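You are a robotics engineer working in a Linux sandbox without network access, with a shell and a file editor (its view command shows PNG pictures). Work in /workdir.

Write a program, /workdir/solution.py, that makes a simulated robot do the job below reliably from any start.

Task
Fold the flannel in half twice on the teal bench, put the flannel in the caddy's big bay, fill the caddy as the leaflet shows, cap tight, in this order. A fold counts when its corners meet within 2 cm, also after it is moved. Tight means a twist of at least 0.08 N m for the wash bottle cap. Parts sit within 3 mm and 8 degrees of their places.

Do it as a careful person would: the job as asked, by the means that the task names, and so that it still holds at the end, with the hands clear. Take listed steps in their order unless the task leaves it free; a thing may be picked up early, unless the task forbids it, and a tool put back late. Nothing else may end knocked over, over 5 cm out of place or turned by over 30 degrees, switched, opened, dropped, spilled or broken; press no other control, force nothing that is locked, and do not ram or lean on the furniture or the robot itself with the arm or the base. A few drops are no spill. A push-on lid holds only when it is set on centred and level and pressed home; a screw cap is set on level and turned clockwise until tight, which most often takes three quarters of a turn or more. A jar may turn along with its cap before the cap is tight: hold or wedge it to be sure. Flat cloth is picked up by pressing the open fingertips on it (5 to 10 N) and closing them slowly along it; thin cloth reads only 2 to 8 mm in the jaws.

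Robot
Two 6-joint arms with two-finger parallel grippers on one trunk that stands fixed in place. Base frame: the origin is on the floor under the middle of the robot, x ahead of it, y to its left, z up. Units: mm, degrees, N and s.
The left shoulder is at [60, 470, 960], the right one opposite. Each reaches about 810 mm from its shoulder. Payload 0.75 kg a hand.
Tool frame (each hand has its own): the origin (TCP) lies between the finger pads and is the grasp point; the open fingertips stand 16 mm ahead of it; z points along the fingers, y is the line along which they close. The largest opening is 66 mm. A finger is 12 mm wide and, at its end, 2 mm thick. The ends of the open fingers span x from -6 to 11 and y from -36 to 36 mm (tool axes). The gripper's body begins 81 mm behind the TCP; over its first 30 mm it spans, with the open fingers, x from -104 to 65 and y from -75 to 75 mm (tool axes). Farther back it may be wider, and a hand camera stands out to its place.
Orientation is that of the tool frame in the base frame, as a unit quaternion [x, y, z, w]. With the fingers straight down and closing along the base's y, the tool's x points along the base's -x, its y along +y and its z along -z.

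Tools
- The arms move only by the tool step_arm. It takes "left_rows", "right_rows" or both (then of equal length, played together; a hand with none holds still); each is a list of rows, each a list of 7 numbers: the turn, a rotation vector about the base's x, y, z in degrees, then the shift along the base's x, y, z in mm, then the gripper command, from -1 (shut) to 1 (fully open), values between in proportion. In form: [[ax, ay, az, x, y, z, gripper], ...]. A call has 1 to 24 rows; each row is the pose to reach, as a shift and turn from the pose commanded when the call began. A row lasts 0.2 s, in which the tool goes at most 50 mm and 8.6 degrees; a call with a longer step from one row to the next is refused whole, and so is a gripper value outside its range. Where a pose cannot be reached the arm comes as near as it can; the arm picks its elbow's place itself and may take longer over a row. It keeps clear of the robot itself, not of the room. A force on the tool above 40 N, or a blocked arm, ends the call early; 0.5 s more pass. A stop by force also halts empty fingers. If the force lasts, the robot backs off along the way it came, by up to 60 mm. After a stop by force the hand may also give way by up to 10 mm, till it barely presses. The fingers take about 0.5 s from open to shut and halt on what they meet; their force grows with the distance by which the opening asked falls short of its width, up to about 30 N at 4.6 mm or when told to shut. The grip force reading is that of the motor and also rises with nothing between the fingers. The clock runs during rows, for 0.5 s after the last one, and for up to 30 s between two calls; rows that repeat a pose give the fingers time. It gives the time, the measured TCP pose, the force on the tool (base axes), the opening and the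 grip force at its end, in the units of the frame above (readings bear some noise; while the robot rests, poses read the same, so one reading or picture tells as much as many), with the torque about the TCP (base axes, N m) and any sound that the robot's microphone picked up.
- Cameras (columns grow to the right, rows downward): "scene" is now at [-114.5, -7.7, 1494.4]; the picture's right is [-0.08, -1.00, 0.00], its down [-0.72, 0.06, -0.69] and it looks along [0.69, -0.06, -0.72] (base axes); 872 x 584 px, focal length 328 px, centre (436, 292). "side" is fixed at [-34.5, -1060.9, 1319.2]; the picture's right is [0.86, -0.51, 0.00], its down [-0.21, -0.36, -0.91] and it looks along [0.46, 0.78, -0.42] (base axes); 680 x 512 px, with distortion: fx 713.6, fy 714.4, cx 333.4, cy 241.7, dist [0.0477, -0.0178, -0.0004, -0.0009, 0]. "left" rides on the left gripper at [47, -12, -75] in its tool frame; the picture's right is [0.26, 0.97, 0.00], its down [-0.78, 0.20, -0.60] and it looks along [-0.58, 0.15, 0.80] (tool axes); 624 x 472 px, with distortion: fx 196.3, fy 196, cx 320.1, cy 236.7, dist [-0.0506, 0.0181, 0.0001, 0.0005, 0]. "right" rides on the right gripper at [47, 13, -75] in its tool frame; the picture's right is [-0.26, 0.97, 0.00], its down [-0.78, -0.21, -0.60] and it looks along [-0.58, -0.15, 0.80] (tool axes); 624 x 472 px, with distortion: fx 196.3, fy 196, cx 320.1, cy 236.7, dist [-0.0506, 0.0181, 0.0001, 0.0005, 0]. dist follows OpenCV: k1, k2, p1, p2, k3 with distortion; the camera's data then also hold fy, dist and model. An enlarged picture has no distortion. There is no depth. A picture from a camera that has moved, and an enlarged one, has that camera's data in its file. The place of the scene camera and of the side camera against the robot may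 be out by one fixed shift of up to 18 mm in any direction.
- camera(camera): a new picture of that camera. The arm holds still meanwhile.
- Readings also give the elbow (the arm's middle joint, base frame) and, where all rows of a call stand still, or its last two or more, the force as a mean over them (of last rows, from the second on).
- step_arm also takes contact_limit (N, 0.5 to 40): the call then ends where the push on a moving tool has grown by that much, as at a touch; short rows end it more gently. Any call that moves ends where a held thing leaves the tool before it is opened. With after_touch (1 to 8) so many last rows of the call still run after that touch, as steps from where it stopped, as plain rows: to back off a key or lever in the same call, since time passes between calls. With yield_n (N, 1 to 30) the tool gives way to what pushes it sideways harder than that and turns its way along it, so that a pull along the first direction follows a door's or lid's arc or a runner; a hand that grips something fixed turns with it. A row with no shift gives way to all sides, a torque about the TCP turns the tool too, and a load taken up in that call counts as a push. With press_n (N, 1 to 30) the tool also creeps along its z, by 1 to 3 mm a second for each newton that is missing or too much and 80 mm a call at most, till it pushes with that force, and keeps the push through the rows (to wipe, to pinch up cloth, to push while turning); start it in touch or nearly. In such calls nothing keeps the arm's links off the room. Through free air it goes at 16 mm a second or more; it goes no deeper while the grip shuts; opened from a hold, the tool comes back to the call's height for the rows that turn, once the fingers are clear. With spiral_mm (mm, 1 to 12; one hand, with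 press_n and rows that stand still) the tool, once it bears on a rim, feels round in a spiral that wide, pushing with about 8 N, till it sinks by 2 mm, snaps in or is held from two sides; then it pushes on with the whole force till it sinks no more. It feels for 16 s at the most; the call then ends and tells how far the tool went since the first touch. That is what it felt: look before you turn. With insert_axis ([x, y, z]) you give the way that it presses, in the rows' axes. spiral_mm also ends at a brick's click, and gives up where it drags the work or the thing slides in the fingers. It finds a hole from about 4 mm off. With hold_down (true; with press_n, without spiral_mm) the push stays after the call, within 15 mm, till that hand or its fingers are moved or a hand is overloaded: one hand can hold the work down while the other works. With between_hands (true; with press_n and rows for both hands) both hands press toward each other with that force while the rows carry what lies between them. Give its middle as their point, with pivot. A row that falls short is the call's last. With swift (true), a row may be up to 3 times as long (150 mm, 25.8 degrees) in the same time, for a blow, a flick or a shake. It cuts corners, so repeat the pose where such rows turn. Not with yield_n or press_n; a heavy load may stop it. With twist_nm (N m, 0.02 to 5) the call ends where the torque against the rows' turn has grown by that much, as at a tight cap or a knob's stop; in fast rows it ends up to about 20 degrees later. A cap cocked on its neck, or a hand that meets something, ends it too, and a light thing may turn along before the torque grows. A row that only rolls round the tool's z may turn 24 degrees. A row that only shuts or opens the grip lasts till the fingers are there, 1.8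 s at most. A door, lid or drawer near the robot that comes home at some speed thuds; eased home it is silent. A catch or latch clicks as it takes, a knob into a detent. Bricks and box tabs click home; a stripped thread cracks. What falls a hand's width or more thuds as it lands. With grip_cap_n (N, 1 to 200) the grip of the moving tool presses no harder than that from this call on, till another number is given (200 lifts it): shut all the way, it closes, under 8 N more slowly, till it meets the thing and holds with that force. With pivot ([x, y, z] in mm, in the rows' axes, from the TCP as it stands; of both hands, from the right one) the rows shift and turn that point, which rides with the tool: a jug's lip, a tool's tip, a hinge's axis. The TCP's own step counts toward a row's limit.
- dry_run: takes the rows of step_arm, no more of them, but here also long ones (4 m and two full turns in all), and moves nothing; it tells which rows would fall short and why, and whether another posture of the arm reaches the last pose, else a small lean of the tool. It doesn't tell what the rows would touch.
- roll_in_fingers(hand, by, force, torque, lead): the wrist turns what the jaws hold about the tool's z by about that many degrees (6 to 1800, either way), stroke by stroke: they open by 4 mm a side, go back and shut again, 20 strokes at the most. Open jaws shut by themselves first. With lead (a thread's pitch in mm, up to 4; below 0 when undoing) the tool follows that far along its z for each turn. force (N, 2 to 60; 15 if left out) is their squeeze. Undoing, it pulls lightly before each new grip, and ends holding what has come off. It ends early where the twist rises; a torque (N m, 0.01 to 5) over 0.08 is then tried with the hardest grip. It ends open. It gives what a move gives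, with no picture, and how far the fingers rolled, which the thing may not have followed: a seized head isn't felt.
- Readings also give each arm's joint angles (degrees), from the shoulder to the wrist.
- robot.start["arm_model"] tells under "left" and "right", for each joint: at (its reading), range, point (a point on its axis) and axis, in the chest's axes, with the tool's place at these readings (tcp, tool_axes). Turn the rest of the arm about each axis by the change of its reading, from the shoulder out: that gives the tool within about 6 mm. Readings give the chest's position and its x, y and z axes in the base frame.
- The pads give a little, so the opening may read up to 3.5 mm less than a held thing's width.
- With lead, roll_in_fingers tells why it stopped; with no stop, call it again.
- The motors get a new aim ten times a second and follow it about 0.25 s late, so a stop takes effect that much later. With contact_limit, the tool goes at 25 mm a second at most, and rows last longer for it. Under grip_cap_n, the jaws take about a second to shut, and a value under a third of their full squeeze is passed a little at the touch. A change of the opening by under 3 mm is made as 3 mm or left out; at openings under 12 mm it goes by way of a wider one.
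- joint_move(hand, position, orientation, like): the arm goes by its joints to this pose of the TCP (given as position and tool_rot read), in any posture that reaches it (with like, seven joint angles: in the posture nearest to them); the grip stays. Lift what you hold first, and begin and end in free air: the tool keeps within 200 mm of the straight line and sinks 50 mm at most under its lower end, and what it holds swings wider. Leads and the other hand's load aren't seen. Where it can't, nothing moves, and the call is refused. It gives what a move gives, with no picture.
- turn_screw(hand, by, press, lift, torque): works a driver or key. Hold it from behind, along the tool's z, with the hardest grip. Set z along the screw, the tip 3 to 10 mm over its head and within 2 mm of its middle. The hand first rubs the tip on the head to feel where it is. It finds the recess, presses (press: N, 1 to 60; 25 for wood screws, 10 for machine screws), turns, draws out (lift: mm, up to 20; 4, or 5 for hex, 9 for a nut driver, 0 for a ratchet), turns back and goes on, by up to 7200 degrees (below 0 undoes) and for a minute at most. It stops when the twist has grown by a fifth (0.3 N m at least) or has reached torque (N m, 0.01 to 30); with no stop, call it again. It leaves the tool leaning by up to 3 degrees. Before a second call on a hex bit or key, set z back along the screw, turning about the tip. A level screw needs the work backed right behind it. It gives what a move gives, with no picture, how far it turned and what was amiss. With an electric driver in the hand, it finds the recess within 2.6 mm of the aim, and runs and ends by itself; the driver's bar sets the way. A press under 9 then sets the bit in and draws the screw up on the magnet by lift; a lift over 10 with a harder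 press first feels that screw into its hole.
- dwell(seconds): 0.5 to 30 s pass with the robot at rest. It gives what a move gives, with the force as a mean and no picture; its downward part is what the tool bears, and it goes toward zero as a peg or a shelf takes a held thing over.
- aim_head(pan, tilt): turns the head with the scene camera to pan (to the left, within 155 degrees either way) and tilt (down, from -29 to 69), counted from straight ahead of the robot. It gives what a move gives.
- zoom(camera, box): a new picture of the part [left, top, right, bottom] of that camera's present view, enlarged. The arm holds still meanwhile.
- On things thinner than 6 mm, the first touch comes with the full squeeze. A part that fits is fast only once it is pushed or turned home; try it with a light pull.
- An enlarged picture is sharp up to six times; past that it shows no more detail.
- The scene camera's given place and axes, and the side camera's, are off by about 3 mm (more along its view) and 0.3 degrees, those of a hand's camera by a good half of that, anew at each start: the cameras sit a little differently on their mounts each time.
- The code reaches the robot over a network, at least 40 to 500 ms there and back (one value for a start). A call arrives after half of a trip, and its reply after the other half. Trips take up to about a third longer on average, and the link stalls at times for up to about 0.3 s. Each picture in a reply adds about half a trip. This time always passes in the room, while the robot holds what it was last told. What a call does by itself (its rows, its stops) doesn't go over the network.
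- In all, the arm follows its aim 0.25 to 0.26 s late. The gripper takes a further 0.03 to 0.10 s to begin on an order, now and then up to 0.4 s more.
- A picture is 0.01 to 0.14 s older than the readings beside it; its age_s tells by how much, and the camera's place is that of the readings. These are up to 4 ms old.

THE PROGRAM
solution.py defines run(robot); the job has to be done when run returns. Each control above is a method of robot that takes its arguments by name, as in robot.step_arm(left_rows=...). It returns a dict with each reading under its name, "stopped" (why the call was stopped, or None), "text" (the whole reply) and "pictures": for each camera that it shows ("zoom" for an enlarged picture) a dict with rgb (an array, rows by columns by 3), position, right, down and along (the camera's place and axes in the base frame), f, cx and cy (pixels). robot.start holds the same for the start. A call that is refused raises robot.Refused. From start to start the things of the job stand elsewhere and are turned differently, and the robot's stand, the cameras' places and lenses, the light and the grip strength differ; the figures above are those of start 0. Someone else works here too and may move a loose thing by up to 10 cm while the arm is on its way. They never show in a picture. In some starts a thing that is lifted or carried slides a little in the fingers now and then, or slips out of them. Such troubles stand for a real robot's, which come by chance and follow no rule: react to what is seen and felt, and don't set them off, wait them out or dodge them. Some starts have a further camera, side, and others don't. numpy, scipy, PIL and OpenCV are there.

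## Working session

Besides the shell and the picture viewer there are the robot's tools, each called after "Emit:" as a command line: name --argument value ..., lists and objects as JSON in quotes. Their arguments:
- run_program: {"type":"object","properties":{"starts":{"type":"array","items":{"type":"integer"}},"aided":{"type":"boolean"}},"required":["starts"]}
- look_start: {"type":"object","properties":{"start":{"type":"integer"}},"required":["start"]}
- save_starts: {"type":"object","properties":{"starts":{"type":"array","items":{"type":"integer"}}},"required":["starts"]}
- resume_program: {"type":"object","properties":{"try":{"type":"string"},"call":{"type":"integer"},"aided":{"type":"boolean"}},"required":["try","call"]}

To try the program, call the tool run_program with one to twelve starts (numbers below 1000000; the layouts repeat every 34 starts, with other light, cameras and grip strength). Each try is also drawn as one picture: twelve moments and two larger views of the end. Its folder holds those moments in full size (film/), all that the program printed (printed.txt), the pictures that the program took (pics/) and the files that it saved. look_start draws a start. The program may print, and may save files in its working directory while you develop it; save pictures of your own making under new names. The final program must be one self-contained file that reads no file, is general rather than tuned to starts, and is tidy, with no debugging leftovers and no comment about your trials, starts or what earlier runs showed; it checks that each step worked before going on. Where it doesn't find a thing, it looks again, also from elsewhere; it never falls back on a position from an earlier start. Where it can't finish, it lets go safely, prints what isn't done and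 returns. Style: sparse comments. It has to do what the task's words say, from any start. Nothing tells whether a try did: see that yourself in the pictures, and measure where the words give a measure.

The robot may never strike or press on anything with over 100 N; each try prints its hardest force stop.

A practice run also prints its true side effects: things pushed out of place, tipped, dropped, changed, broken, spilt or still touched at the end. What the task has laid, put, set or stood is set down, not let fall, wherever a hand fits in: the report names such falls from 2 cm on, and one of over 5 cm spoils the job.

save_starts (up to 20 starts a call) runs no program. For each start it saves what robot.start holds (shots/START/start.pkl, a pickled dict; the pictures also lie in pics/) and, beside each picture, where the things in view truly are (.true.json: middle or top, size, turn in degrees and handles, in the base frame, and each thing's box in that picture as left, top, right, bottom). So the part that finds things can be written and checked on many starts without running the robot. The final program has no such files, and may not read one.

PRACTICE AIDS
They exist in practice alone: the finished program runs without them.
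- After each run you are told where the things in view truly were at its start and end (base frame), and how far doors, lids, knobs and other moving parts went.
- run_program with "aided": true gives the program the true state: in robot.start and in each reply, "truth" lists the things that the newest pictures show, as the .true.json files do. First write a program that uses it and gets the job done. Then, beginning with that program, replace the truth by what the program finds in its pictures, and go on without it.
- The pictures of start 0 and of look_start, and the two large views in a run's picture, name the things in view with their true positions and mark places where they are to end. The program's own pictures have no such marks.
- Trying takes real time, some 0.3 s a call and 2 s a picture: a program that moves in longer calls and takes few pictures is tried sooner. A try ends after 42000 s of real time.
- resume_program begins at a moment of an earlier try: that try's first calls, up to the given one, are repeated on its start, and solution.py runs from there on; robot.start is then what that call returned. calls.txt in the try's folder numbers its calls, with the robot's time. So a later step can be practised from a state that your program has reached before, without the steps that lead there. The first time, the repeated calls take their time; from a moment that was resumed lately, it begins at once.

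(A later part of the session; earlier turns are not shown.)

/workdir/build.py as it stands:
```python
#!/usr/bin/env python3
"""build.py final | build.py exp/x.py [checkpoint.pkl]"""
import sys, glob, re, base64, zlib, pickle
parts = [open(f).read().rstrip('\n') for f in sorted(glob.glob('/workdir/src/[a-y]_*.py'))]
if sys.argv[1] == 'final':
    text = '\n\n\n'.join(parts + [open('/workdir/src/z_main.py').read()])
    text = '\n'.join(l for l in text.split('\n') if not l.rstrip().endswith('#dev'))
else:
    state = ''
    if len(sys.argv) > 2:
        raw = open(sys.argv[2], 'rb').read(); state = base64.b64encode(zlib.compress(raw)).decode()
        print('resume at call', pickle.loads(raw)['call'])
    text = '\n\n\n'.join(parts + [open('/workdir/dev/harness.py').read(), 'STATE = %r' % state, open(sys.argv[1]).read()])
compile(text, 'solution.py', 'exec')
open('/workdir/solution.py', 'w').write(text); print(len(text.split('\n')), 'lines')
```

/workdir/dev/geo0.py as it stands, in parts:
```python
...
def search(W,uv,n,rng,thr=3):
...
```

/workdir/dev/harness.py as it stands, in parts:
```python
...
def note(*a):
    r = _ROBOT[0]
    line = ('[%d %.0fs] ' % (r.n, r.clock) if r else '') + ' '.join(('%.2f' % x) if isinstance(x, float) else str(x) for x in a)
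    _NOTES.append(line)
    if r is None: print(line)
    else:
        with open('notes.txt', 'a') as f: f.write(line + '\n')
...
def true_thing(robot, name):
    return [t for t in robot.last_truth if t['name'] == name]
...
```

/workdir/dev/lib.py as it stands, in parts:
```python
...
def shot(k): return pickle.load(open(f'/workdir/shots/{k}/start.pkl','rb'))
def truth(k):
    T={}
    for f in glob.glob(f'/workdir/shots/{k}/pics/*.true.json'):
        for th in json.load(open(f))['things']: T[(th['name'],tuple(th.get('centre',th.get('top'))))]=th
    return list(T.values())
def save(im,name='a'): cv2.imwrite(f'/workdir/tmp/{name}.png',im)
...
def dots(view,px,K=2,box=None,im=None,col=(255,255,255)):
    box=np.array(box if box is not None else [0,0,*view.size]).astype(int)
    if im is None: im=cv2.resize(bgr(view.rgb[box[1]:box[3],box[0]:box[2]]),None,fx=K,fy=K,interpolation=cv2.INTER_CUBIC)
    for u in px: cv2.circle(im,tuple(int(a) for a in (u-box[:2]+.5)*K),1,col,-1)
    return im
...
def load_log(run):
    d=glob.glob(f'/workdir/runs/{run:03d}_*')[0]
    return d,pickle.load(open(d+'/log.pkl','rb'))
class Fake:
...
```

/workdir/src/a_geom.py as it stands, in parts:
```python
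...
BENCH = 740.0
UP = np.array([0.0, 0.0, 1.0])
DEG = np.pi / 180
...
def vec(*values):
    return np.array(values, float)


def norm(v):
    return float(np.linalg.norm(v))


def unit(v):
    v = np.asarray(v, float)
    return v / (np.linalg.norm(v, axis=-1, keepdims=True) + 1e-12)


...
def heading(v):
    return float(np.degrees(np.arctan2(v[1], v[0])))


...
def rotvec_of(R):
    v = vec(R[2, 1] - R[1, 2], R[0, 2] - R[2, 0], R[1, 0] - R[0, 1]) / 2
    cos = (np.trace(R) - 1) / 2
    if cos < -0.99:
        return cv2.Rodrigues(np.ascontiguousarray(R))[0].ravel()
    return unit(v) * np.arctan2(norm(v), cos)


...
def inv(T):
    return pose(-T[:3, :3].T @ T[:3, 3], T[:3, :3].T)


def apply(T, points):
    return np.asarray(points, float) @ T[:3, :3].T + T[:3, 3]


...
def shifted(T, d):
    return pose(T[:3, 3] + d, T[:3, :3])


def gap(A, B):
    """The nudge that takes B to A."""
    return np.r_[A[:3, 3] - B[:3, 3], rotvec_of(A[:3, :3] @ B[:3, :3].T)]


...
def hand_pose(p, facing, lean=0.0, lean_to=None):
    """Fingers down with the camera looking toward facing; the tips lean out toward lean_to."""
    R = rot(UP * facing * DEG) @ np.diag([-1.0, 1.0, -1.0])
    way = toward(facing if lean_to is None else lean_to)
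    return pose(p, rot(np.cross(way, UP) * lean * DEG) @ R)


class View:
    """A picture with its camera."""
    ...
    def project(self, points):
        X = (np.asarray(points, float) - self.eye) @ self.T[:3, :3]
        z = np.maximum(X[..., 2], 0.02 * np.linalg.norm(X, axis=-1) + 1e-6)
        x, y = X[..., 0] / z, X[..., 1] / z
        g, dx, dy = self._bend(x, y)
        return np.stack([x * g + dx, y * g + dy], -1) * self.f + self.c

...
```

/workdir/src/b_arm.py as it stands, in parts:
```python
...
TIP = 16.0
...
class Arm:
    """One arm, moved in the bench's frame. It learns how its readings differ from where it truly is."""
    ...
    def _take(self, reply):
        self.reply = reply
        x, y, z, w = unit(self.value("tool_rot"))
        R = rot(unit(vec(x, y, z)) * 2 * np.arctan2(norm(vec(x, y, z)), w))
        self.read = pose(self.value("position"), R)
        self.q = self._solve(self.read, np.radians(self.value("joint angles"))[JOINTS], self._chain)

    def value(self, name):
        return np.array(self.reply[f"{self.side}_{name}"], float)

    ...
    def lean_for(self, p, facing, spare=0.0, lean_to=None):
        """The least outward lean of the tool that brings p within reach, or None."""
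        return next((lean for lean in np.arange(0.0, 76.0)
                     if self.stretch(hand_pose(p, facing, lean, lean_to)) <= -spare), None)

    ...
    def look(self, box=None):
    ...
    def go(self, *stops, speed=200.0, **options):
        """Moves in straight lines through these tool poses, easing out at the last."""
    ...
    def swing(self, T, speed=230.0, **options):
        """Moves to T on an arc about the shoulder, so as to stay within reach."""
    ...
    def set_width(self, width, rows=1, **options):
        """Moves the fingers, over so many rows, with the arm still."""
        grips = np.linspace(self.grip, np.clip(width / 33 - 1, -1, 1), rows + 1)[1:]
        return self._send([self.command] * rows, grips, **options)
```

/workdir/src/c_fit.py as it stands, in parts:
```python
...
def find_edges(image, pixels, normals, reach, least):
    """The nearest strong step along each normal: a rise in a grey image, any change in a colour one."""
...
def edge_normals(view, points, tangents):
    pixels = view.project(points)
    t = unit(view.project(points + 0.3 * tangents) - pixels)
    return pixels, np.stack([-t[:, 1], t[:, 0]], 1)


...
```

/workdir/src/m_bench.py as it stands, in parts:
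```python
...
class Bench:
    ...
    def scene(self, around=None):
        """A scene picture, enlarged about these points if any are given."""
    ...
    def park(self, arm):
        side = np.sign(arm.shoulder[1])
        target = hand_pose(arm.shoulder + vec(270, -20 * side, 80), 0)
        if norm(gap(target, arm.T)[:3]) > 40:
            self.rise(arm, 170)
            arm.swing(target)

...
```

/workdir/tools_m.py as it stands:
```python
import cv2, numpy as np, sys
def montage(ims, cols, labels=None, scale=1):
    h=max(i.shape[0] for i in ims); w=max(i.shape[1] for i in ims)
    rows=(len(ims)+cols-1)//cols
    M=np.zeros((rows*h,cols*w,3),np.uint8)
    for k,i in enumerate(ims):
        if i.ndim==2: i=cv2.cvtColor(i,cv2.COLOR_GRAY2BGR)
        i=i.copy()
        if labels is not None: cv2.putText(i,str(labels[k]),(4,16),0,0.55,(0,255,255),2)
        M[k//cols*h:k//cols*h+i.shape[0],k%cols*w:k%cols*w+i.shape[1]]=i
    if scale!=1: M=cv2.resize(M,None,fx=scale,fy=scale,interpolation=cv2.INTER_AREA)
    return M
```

```bash
cd /workdir && cat > exp/common.py <<'EOF'
def cloth_truth(job, zoom=True):
    v = job.scene(np.array([[220, -230, 740], [700, 560, 740], [220, 560, 740], [700, -230, 740]], float))
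    f = true_thing(job.robot, 'flannel')[0]; c = true_thing(job.robot, 'record care caddy')
    if c: job.off = np.r_[job.caddy[:2, 3] - c[0]['centre'][:2], 0]
    note('cloth', {k: v for k, v in f.items() if k not in ('name', 'box')})
    return np.array(f['own_corners']) + job.off
def pinch(job, arm, p, facing, opening=40, force=7, lean=None, zt=14):
    p = vec(p[0], p[1], BENCH + zt + 2)
    lean = arm.lean_for(p, facing, 5) if lean is None else lean
    T = hand_pose(p, facing, lean); T = shifted(T, (UP * -1 - T[:3, 2]) * TIP)
    arm.swing(shifted(T, UP * 50), width=opening)
    arm.go(shifted(T, UP * 6), speed=80); f0 = arm.value('wrist_force')
    r = norm((p - arm.shoulder)[:2])
    arm.go(shifted(T, -UP * force * r * r / 336000), speed=30)
    note('press', arm.T[2, 3] - BENCH, arm.value('wrist_force') - f0, 'lean', lean)
    arm.set_width(0, rows=8); arm.set_width(0, rows=2)
    note('shut', arm.width, arm.value('grasp_force'), arm.T[2, 3] - BENCH, arm.value('wrist_force') - f0)
    return T
EOF
cat > exp/c1.py <<'EOF'
exec(open('/workdir/exp/common.py').read())
def experiment(job):
    arm = job.left
    A, B, C, D = cloth_truth(job)
    src, dst = (A + D) / 2, (B + C) / 2; u = unit((dst - src) * vec(1, 1, 0))
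    facing = heading(u) + 90
    T = pinch(job, arm, src + u * 18, facing, opening=44)
    arm.look()
    arm.go(shifted(T, UP * 30 + u * 5), speed=60); note('lift', arm.width); arm.look(); cloth_truth(job)
    L = norm(dst - src) - 30
    stops = [shifted(T, u * L / 2 * (1 - np.cos(a)) + UP * (12 + 0.8 * L / 2 * np.sin(a))) for a in np.linspace(.4, np.pi, 9)]
    arm.go(*stops[:4], speed=100); note('mid', arm.width); cloth_truth(job); job.robot.camera(camera='side')
    arm.go(*stops[4:], speed=100); note('end', arm.width); cloth_truth(job)
    arm.set_width(30, rows=3); arm.go(shifted(arm.aim, UP * 60)); job.park(arm); cloth_truth(job)
EOF
./build.py exp/c1.py runs/012_start9/ck_cal.pkl; ls runs/012_start9 shots/9/pics | head -20
```

```text
resume at call 92
832 lines
runs/012_start9:
calls.txt
ck_cal.pkl
film
film.png
log.pkl
notes.txt
pics
printed.txt
solution.py

shots/9/pics:
000_left.json
000_left.png
000_left.true.json
000_right.json
000_right.png
000_right.true.json
000_scene.json
000_scene.png
```

Emit:
resume_program --try "012_start9" --call 92 --aided true

```text
start 9: the program ran to its end; ended at 156 s after 20 calls; force stops 0; side effects: none; picture: runs/013_start9/film.png
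truly, at the start (base frame, mm): flannel middle [475.0, 216.0, 741.0], its own corners [[327.0, 381.0, 741.0], [310.0, 80.0, 741.0], [613.0, 57.0, 741.0], [630.0, 358.0, 743.0]], 100% lying open; teal bench top [570.0, 30.0, 740.0], turned -90.0 degrees; caddy's big bay top [501.0, -120.0, 748.0], turned -90.0 degrees; velvet record brush middle [295.0, -314.0, 758.0], turned -89.0 degrees; record wash bottle middle [475.0, -273.0, 780.0], turned -32.0 degrees; record weight middle [428.0, -413.0, 758.0], turned -83.0 degrees; spindle adapter middle [529.0, -392.0, 749.0], turned 111.0 degrees; spindle adapter middle [599.0, -304.0, 749.0], turned 91.0 degrees; stylus brush middle [384.0, -315.0, 760.0], turned -133.0 degrees; wash bottle cap middle [245.0, -268.0, 749.0], turned -85.0 degrees; brush stand middle [545.0, -285.0, 749.0], turned 180.0 degrees; record care caddy middle [435.0, -120.0, 761.0], turned -90.0 degrees
truly, at the end (base frame, mm): flannel middle [469.0, 145.0, 746.0], its own corners [[442.0, 174.0, 744.0], [311.0, 102.0, 741.0], [614.0, 77.0, 741.0], [470.0, 186.0, 749.0]], 45% lying open; teal bench top [570.0, 30.0, 740.0], turned -90.0 degrees; caddy's big bay top [501.0, -120.0, 748.0], turned -90.0 degrees; velvet record brush middle [295.0, -314.0, 758.0], turned -89.0 degrees; record wash bottle middle [475.0, -273.0, 780.0], turned -32.0 degrees; record weight middle [428.0, -413.0, 758.0], turned -83.0 degrees; spindle adapter middle [529.0, -392.0, 749.0], turned 111.0 degrees; spindle adapter middle [599.0, -304.0, 749.0], turned 91.0 degrees; stylus brush middle [384.0, -315.0, 760.0], turned -133.0 degrees; wash bottle cap middle [245.0, -268.0, 749.0], turned -85.0 degrees; brush stand middle [545.0, -285.0, 749.0], turned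 180.0 degrees
```

```bash
cd /workdir && cat > mont.py <<'EOF'
#!/usr/bin/env python3
"""mont.py RUN pattern cols scale [first last]"""
import sys,glob,cv2,os,re
from tools_m import montage
run=sys.argv[1]; d=sorted(glob.glob(f'/workdir/runs/{int(run.split("_")[0]):03d}_*'+(run.split("_")[1] if "_" in run else "")))[0]
fs=[f for f in sorted(glob.glob(d+'/pics/*.png'),key=lambda f:int(os.path.basename(f).split('_')[0])) if re.search(sys.argv[2],os.path.basename(f))]
if len(sys.argv)>5: fs=fs[int(sys.argv[5]):int(sys.argv[6]) if len(sys.argv)>6 else None]
ims=[cv2.imread(f) for f in fs]; ims=[cv2.resize(i,(int(i.shape[1]*584/i.shape[0]),584)) for i in ims]
cv2.imwrite('/workdir/tmp/a.png',montage(ims,int(sys.argv[3]),[os.path.basename(f) for f in fs],float(sys.argv[4]))); print(len(fs))
EOF
chmod +x mont.py; cut -c1-330 runs/013_start9/notes.txt; ls runs/013_start9/pics | grep png | tr '\n' ' '; ./mont.py 13 'zoom|side|left' 3 0.55 -8
```

```text
[93 122s] cloth {'centre': [475.0, 216.0, 741.0], 'corners': [[613.0, 57.0, 741.0], [630.0, 358.0, 743.0], [327.0, 381.0, 741.0], [310.0, 80.0, 741.0]], 'top_z': 744.0, 'own_corners': [[327.0, 381.0, 741.0], [310.0, 80.0, 741.0], [613.0, 57.0, 741.0], [630.0, 358.0, 743.0]], 'lies_open': 1.0}
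[96 129s] press 15.22 [-4.9  1.4  6. ] lean 0.00
[98 134s] shut 2.30 22.7 15.42 [-2.6  0.2  4.9]
[100 136s] lift 2.30
[102 136s] cloth {'centre': [477.0, 231.0, 745.0], 'corners': [[613.0, 73.0, 741.0], [612.0, 374.0, 742.0], [351.0, 402.0, 741.0], [312.0, 100.0, 741.0]], 'top_z': 786.0, 'own_corners': [[351.0, 402.0, 741.0], [312.0, 100.0, 741.0], [613.0, 73.0, 741.0], [612.0, 374.0, 742.0]], 'lies_open': 0.97}
[103 141s] mid 2.30
[104 141s] cloth {'centre': [474.0, 202.0, 769.0], 'corners': [[614.0, 77.0, 741.0], [611.0, 256.0, 753.0], [351.0, 269.0, 769.0], [311.0, 102.0, 741.0]], 'top_z': 874.0, 'own_corners': [[467.0, 268.0, 767.0], [311.0, 102.0, 741.0], [614.0, 77.0, 741.0], [494.0, 255.0, 749.0]], 'lies_open': 0.63}
[106 146s] end 2.30
[107 146s] cloth {'centre': [469.0, 146.0, 746.0], 'corners': [[614.0, 77.0, 741.0], [623.0, 198.0, 744.0], [330.0, 214.0, 753.0], [311.0, 102.0, 741.0]], 'top_z': 775.0, 'own_corners': [[444.0, 174.0, 744.0], [311.0, 102.0, 741.0], [614.0, 77.0, 741.0], [470.0, 186.0, 749.0]], 'lies_open': 0.44}
[112 155s] cloth {'centre': [469.0, 145.0, 746.0], 'corners': [[614.0, 77.0, 741.0], [623.0, 198.0, 743.0], [330.0, 214.0, 753.0], [311.0, 102.0, 741.0]], 'top_z': 775.0, 'own_corners': [[442.0, 174.0, 744.0], [311.0, 102.0, 741.0], [614.0, 77.0, 741.0], [470.0, 186.0, 749.0]], 'lies_open': 0.45}
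[112 155s] END wall 69.41 cpu 0.69
114_zoom.png 121_left.png 124_left.png 125_zoom.png 127_zoom.png 128_side.png 131_zoom.png 137_zoom.png 8
```

View /workdir/tmp/a.png

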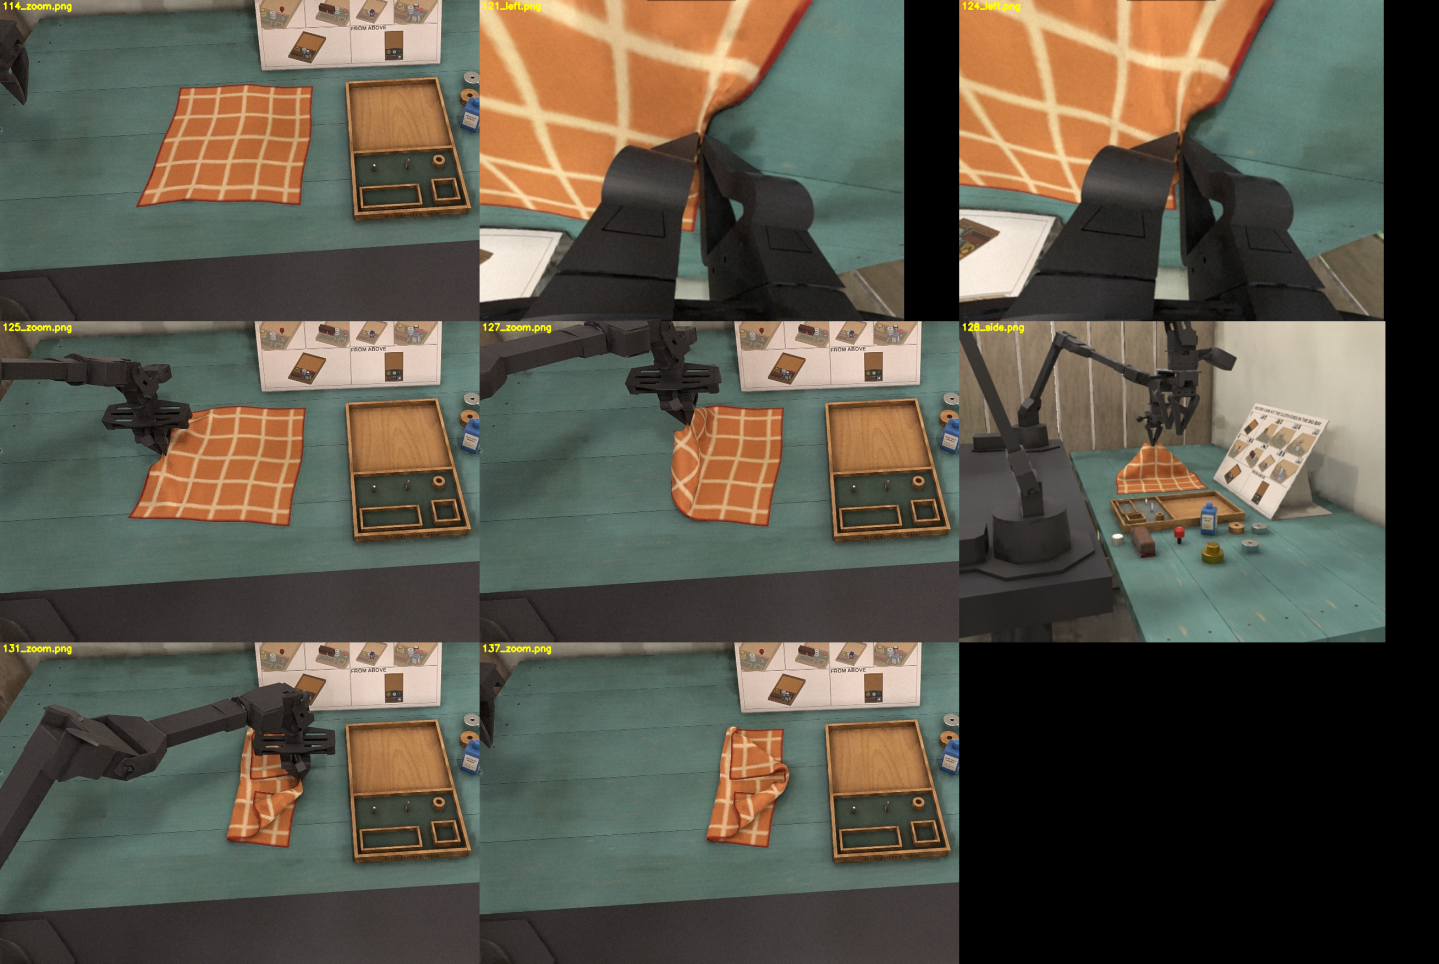

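```bash
cd /workdir
cd dev && cat > t3.py <<'EOF'
from lib import *
L=vec(60,470);R=vec(60,-470)
for k in range(34):
    T=truth(k); c=[t for t in T if t['name']=='record care caddy'][0]['centre'][:2]; f=[t for t in T if t['name']=='flannel'][0]
    b=[t for t in T if t['name']=='teal bench'][0]['top']
    C=np.array(f['own_corners'])[:,:2]; m=C.mean(0); o=sorted(C,key=lambda p:(heading(p-m)-90)%360); C=np.array(o)
    print(k,np.array(c,int),'cloth',(m-c).astype(int),'yaw',int(heading(C[2]-C[1])),'L',np.linalg.norm(C-L,axis=1).astype(int),'R',np.linalg.norm(C[1:3]-R,axis=1).astype(int),
      'bayL',[int(norm(c+vec(*d)-L)) for d in((-10,76),(142,76),(-10,-76))],'bayR',[int(norm(c+vec(*d)-R)) for d in((-10,76),(142,76),(-10,-76),(142,-76))], 'side' in shot(k)['pictures'])
EOF
python3 t3.py
```

```text
0 [435 -70] cloth [ -9 344] yaw 18 L [199 472 631 459] R [617 858] bayL [590, 694, 716] bayR [599, 702, 488, 610] True
1 [435 -20] cloth [ 24 325] yaw -1 L [249 396 636 553] R [675 828] bayL [551, 662, 673] bayR [640, 737, 522, 638] True
2 [ 435 -120] cloth [ 39 294] yaw 7 L [293 545 725 556] R [555 780] bayL [630, 729, 759] bayR [560, 669, 456, 585] True
3 [485 -70] cloth [  1 334] yaw -9 L [301 415 671 604] R [661 786] bayL [622, 732, 742] bayR [631, 740, 526, 653] True
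4 [485 -70] cloth [ 29 331] yaw -8 L [325 440 698 629] R [667 809] bayL [622, 732, 742] bayR [631, 740, 526, 653] True
5 [ 535 -170] cloth [-29 345] yaw 10 L [318 573 750 576] R [572 817] bayL [730, 835, 853] bayR [597, 722, 516, 656] True
6 [485 -70] cloth [  2 359] yaw 4 L [264 449 674 563] R [664 859] bayL [622, 732, 742] bayR [631, 740, 526, 653] True
7 [385 -70] cloth [ 12 339] yaw -1 L [191 395 604 491] R [619 762] bayL [560, 658, 691] bayR [570, 666, 451, 568] True
8 [ 485 -170] cloth [-17 311] yaw 15 L [313 597 738 531] R [523 782] bayL [700, 799, 827] bayR [560, 680, 471, 609] True
9 [ 435 -120] cloth [ 35 339] yaw -4 L [281 463 690 580] R [604 763] bayL [630, 729, 759] bayR [560, 669, 456, 585] True
10 [ 435 -120] cloth [-18 349] yaw -7 L [232 417 640 534] R [598 723] bayL [630, 729, 759] bayR [560, 669, 456, 585] True
11 [485 -70] cloth [  1 337] yaw -9 L [299 414 670 603] R [663 790] bayL [622, 732, 742] bayR [631, 740, 526, 653] True
12 [435 -20] cloth [-35 338] yaw 6 L [169 381 584 469] R [655 831] bayL [551, 662, 673] bayR [640, 737, 522, 638] True
13 [385 -70] cloth [ 17 293] yaw 9 L [205 474 638 468] R [565 771] bayL [560, 658, 691] bayR [570, 666, 451, 568] True
14 [ 435 -170] cloth [ 19 354] yaw 22 L [282 575 698 482] R [555 827] bayL [671, 765, 803] bayR [524, 639, 428, 563] True
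15 [435 -20] cloth [-25 367] yaw 0 L [195 340 574 497] R [694 836] bayL [551, 662, 673] bayR [640, 737, 522, 638] True
16 [ 485 -170] cloth [ 20 333] yaw -9 L [343 509 748 644] R [578 733] bayL [700, 799, 827] bayR [560, 680, 471, 609] True
17 [ 435 -120] cloth [ 23 384] yaw -4 L [259 418 654 563] R [641 785] bayL [630, 729, 759] bayR [560, 669, 456, 585] True
18 [ 435 -120] cloth [-17 324] yaw -4 L [237 450 658 532] R [570 716] bayL [630, 729, 759] bayR [560, 669, 456, 585] True
19 [ 435 -120] cloth [-17 317] yaw 12 L [235 515 665 478] R [545 775] bayL [630, 729, 759] bayR [560, 669, 456, 585] True
20 [485 -70] cloth [ 13 336] yaw -2 L [292 449 689 595] R [655 824] bayL [622, 732, 742] bayR [631, 740, 526, 653] True
21 [435 -20] cloth [  5 333] yaw 10 L [203 423 624 499] R [660 867] bayL [551, 662, 673] bayR [640, 737, 522, 638] True
22 [435 -20] cloth [ 17 375] yaw 9 L [215 393 617 518] R [706 902] bayL [551, 662, 673] bayR [640, 737, 522, 638] True
23 [ 435 -120] cloth [ 24 289] yaw 5 L [283 537 716 547] R [544 760] bayL [630, 729, 759] bayR [560, 669, 456, 585] True
24 [385 -70] cloth [ 16 354] yaw 16 L [172 443 604 441] R [617 843] bayL [560, 658, 691] bayR [570, 666, 451, 568] True
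25 [ 485 -170] cloth [ 33 337] yaw -7 L [350 520 757 649] R [585 754] bayL [700, 799, 827] bayR [560, 680, 471, 609] True
26 [435 -20] cloth [ 50 354] yaw -1 L [274 393 645 577] R [710 869] bayL [551, 662, 673] bayR [640, 737, 522, 638] True
27 [ 485 -120] cloth [ -2 374] yaw 7 L [264 486 689 551] R [628 843] bayL [660, 765, 784] bayR [594, 709, 497, 629] True
28 [ 485 -170] cloth [  1 287] yaw 6 L [337 598 769 586] R [514 752] bayL [700, 799, 827] bayR [560, 680, 471, 609] True
29 [485 -70] cloth [ 15 369] yaw -18 L [340 367 650 633] R [717 790] bayL [622, 732, 742] bayR [631, 740, 526, 653] True
30 [ 435 -120] cloth [  3 378] yaw 13 L [217 477 649 487] R [608 836] bayL [630, 729, 759] bayR [560, 669, 456, 585] True
31 [ 435 -120] cloth [ 29 337] yaw 5 L [262 496 692 545] R [588 795] bayL [630, 729, 759] bayR [560, 669, 456, 585] True
32 [ 435 -120] cloth [  4 351] yaw 19 L [235 519 663 470] R [585 839] bayL [630, 729, 759] bayR [560, 669, 456, 585] True
33 [435 -20] cloth [ 18 295] yaw 0 L [242 423 648 543] R [642 808] bayL [551, 662, 673] bayR [640, 737, 522, 638] True
```

```bash
cd /workdir/dev && cat > t4.py <<'EOF'
from lib import *
print(np.array(shot(9)['arm_model']['left']['range']))
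ims=[]
for k in (0,1,9,10,20,27):
    s=shot(k)
    for side in('right','left'):
        rb=Fake(); rb.start=s; A=Arm(rb,side); v=View(s['pictures'][side])
        P=np.array([[x,y*sg,16] for sg in(-1,1) for x in(-6,6) for y in (33,35)],float)
        px=v.project(apply(A.read,P)); m=px.mean(0)
        sc=v.f[0]/196; box=np.r_[m-vec(90,35)*sc,m+vec(90,45)*sc]
        im=dots(v,px,K=4,box=box,col=(0,0,255)); ims.append(cv2.resize(im,(720,320))); print(k,side,v.f,v.size,A.mount[:3,3])
save(montage(ims,2,scale=.8))
EOF
python3 t4.py
```

```text
[[-175.  175.]
 [-104.   70.]
 [   0.    0.]
 [   2.  178.]
 [-175.  175.]
 [-105.  126.]
 [-175.  175.]]
0 right [196.3 196. ] [624. 472.] [ 47.31  11.83 -75.24]
0 left [196.3 196. ] [624. 472.] [ 46.58 -12.07 -75.19]
1 right [196.3 196. ] [624. 472.] [ 47.36  12.63 -75.33]
1 left [196.3 196. ] [624. 472.] [ 46.9  -13.03 -75.48]
9 right [196.3 196. ] [624. 472.] [ 46.74  12.34 -75.25]
9 left [196.3 196. ] [624. 472.] [ 47.11 -11.97 -75.4 ]
10 right [196.3 196. ] [624. 472.] [ 46.76  12.68 -75.16]
10 left [196.3 196. ] [624. 472.] [ 47.68 -12.23 -74.97]
20 right [196.3 196. ] [624. 472.] [ 47.41  12.2  -75.1 ]
20 left [196.3 196. ] [624. 472.] [ 46.9  -11.93 -75.21]
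27 right [196.3 196. ] [624. 472.] [ 47.04  13.23 -75.5 ]
27 left [196.3 196. ] [624. 472.] [ 47.52 -12.72 -75.23]
```

View /workdir/tmp/a.png

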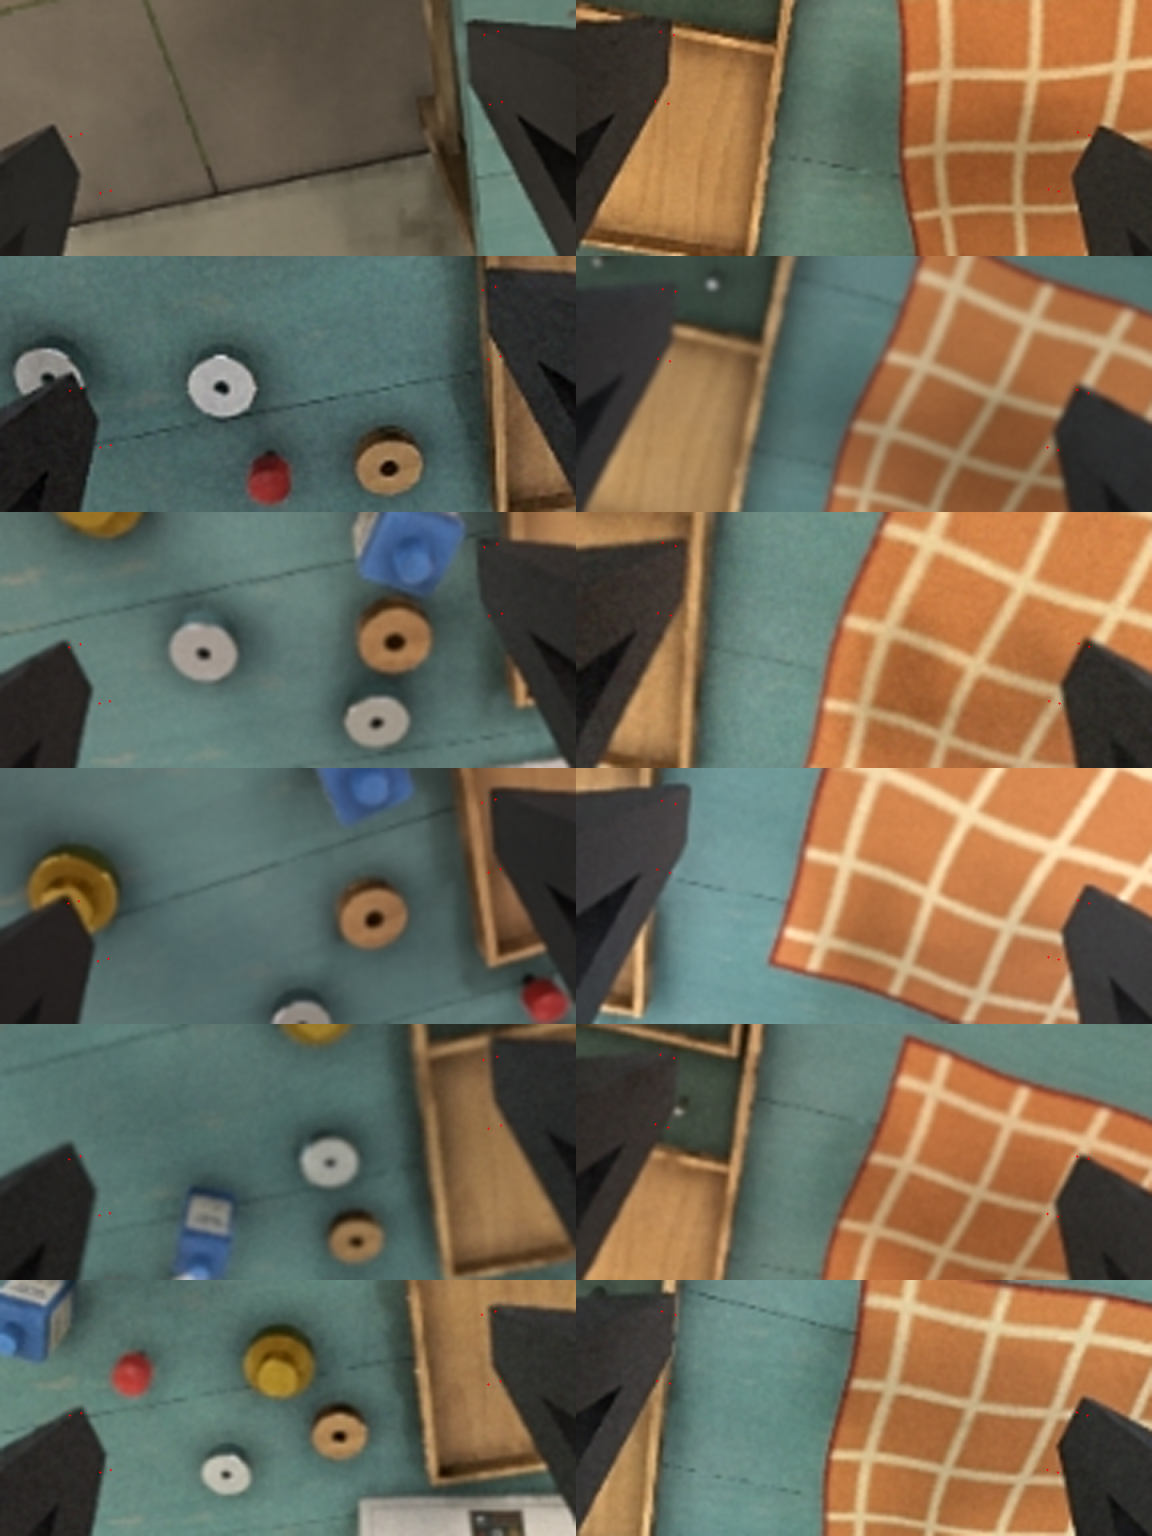

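```bash
cd /workdir/dev && cat > t5.py <<'EOF'
from lib import *
d,L=load_log(12)
rb=Fake(); rb.start=shot(9)
for side in ('right','left'):
    A=Arm(rb,side); print('start',A.mount[:3,3]); M0=A.mount
    for (n,name,kw,r),(n2,name2,kw2,r2) in zip(L,L[1:]):
        if name=='step_arm' and side in r2['pictures']:
            A._take(r); v=View({**r2['pictures'][side],'rgb':np.zeros((4,4,3))}); M=inv(A.read)@v.told
            print(n,M[:3,3],gap(M,M0)[3:]/DEG, r2['pictures'][side]['position'])
M=[]
for k in range(34):
    rb.start=shot(k); M.append([np.r_[Arm(rb,s).mount[:3,3],rotvec_of(Arm(rb,s).mount[:3,:3])/DEG] for s in('right','left')])
print(np.mean(M,0),np.std(M,0))
EOF
python3 t5.py
```

```text
start [ 46.74  12.34 -75.25]
8 [ 47.11  12.37 -75.19] [-0.02 -0.01 -0.1 ] [ 262.1 -251.4 1003.6]
10 [ 47.29  11.77 -75.12] [-0.15 -0.05  0.03] [ 173.1 -213.1  960.5]
12 [ 47.01  12.03 -75.43] [ 0.03 -0.04  0.06] [ 390.6 -313.3  940.6]
14 [ 47.4   12.36 -75.3 ] [-0.09 -0.04  0.01] [ 183.4 -330.4  923.1]
16 [ 46.74  12.4  -75.29] [-0.08  0.03 -0.01] [ 292.7 -119.9  977. ]
start [ 47.11 -11.97 -75.4 ]
81 [ 47.58 -12.64 -75.17] [-0.11  0.08 -0.03] [ 293.9   38.7 1003.2]
83 [ 47.59 -12.55 -75.28] [-0.07  0.14 -0.06] [409.3 159.8 956. ]
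85 [ 47.42 -12.24 -75.68] [-0.05  0.11 -0.09] [157.  -43.6 937.8]
87 [ 47.47 -12.42 -75.64] [-0.04  0.17 -0.04] [245.3 137.9 919.8]
89 [ 47.45 -12.23 -75.11] [ 0.04  0.13 -0.14] [346.7  75.2 970.2]
[[ 47.19  12.48 -75.21 -25.7  -33.39 100.8 ]
 [ 47.11 -12.43 -75.28 -31.15 -23.98  72.43]] [[0.38 0.38 0.2  0.07 0.07 0.06]
 [0.41 0.39 0.13 0.05 0.09 0.06]]
```

```bash
cd /workdir/dev && cat > t6.py <<'EOF'
from lib import *
from scipy.optimize import least_squares
from scipy.sparse import lil_matrix
def model(s,w=66.):
    zt,x1,x2,g,a,a2,b,t=s; P=[];Tn=[];O=[]
    for sg in(-1,1):
        m=vec(1,sg,1); c1=vec(x1,w/2+g,zt); c2=vec(x2,w/2+g,zt); c3=c2+vec(0,t,0); mid=vec(0,w/2+4,zt-18)
        for p,d,ls in((c1,c2-c1,np.linspace(.15,.85,7)),(c1,vec(-a,0,-1),np.linspace(2,40,14)),(c3,vec(a2,b,-1),np.linspace(2,22,9))):
            for l in ls: P.append((p+d*l)*m); Tn.append(unit(d)*m); O.append(mid*m)
    return np.array(P),np.array(Tn),np.array(O)
V=[]
for k in range(34):
    s=shot(k)
    for side in('right','left'):
        v=View(s['pictures'][side]); rb=Fake(); rb.start=s; M=Arm(rb,side).mount; M[:3,3]=(47.15,12.46 if side=='right' else -12.46,-75.25)
        v.T=M; v.g=np.sqrt(v.rgb.astype(np.float32).max(2))*16; v.k=(k,side); V.append(v)
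s=vec(14,-6,6,0,.1,.1,.5,2); D=np.zeros((len(V),3))
for reach in(7,5,3,2,2):
    obs=[]
    for v,d in zip(V,D):
        P,Tn,O=model(s); px,n=edge_normals(v,P+d,Tn); n*=np.sign(((px-v.project(O+d))*n).sum(1))[:,None]
        o,f=find_edges(v.g,px,n,reach,3); obs.append((px+n*o[:,None],n,f))
    def res(x):
        P=model(x[:8])[0]; r=[]
        for v,d,(t,n,f) in zip(V,x[8:].reshape(-1,3),obs): r+= [((v.project(P+d)-t)*n).sum(1)*f, d/2.5*.3]
        return np.r_[np.concatenate(r),(x[3])*30,(x[2]+x[1])*0.01,(x[5]-x[4])*100]
    N=len(model(s)[0])+3; S=lil_matrix((N*len(V)+3,8+3*len(V))); S[:,:8]=1
    for i in range(len(V)): S[i*N:(i+1)*N,8+3*i:11+3*i]=1
    R=least_squares(res,np.r_[s,D.ravel()],jac_sparsity=S,loss='cauchy',f_scale=max(.3,reach/6),max_nfev=25); s=R.x[:8]; D=R.x[8:].reshape(-1,3)
    print(reach,s,np.median(np.abs(R.fun[R.fun!=0])),D.mean(0),D.std(0))
print(D[18:22])
ims=[]
for i in (0,1,18,19):
    v=V[i]; px=v.project(model(s)[0]+D[i]); ims.append(dots(v,px,K=3,box=[200,160,440,290],col=(0,0,255)))
save(montage(ims,2))
EOF
python3 t6.py
```

```text
7 [16.34 -4.72  7.64  0.9   0.15 -0.02  0.63  2.49] 1.4820005294023197 [0.04 0.01 0.01] [0.06 0.11 0.02]
5 [16.62 -4.51  7.77  0.77  0.14  0.04  0.65  2.59] 1.4467499690709802 [0.04 0.02 0.02] [0.08 0.15 0.02]
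3 [16.67 -4.4   7.79  0.77  0.14  0.08  0.65  2.59] 1.1225813406368852 [0.04 0.02 0.02] [0.09 0.16 0.02]
2 [16.78 -4.34  7.71  0.83  0.15  0.11  0.61  2.57] 0.8813199558307352 [0.04 0.02 0.02] [0.1  0.18 0.03]
2 [16.8  -4.31  7.68  0.84  0.15  0.13  0.6   2.56] 0.8690784333166179 [0.04 0.02 0.02] [0.1  0.19 0.03]
[[ 0.06 -0.41 -0.03]
 [-0.06  0.17  0.07]
 [ 0.14 -0.04 -0.05]
 [-0.02  0.27  0.05]]
```

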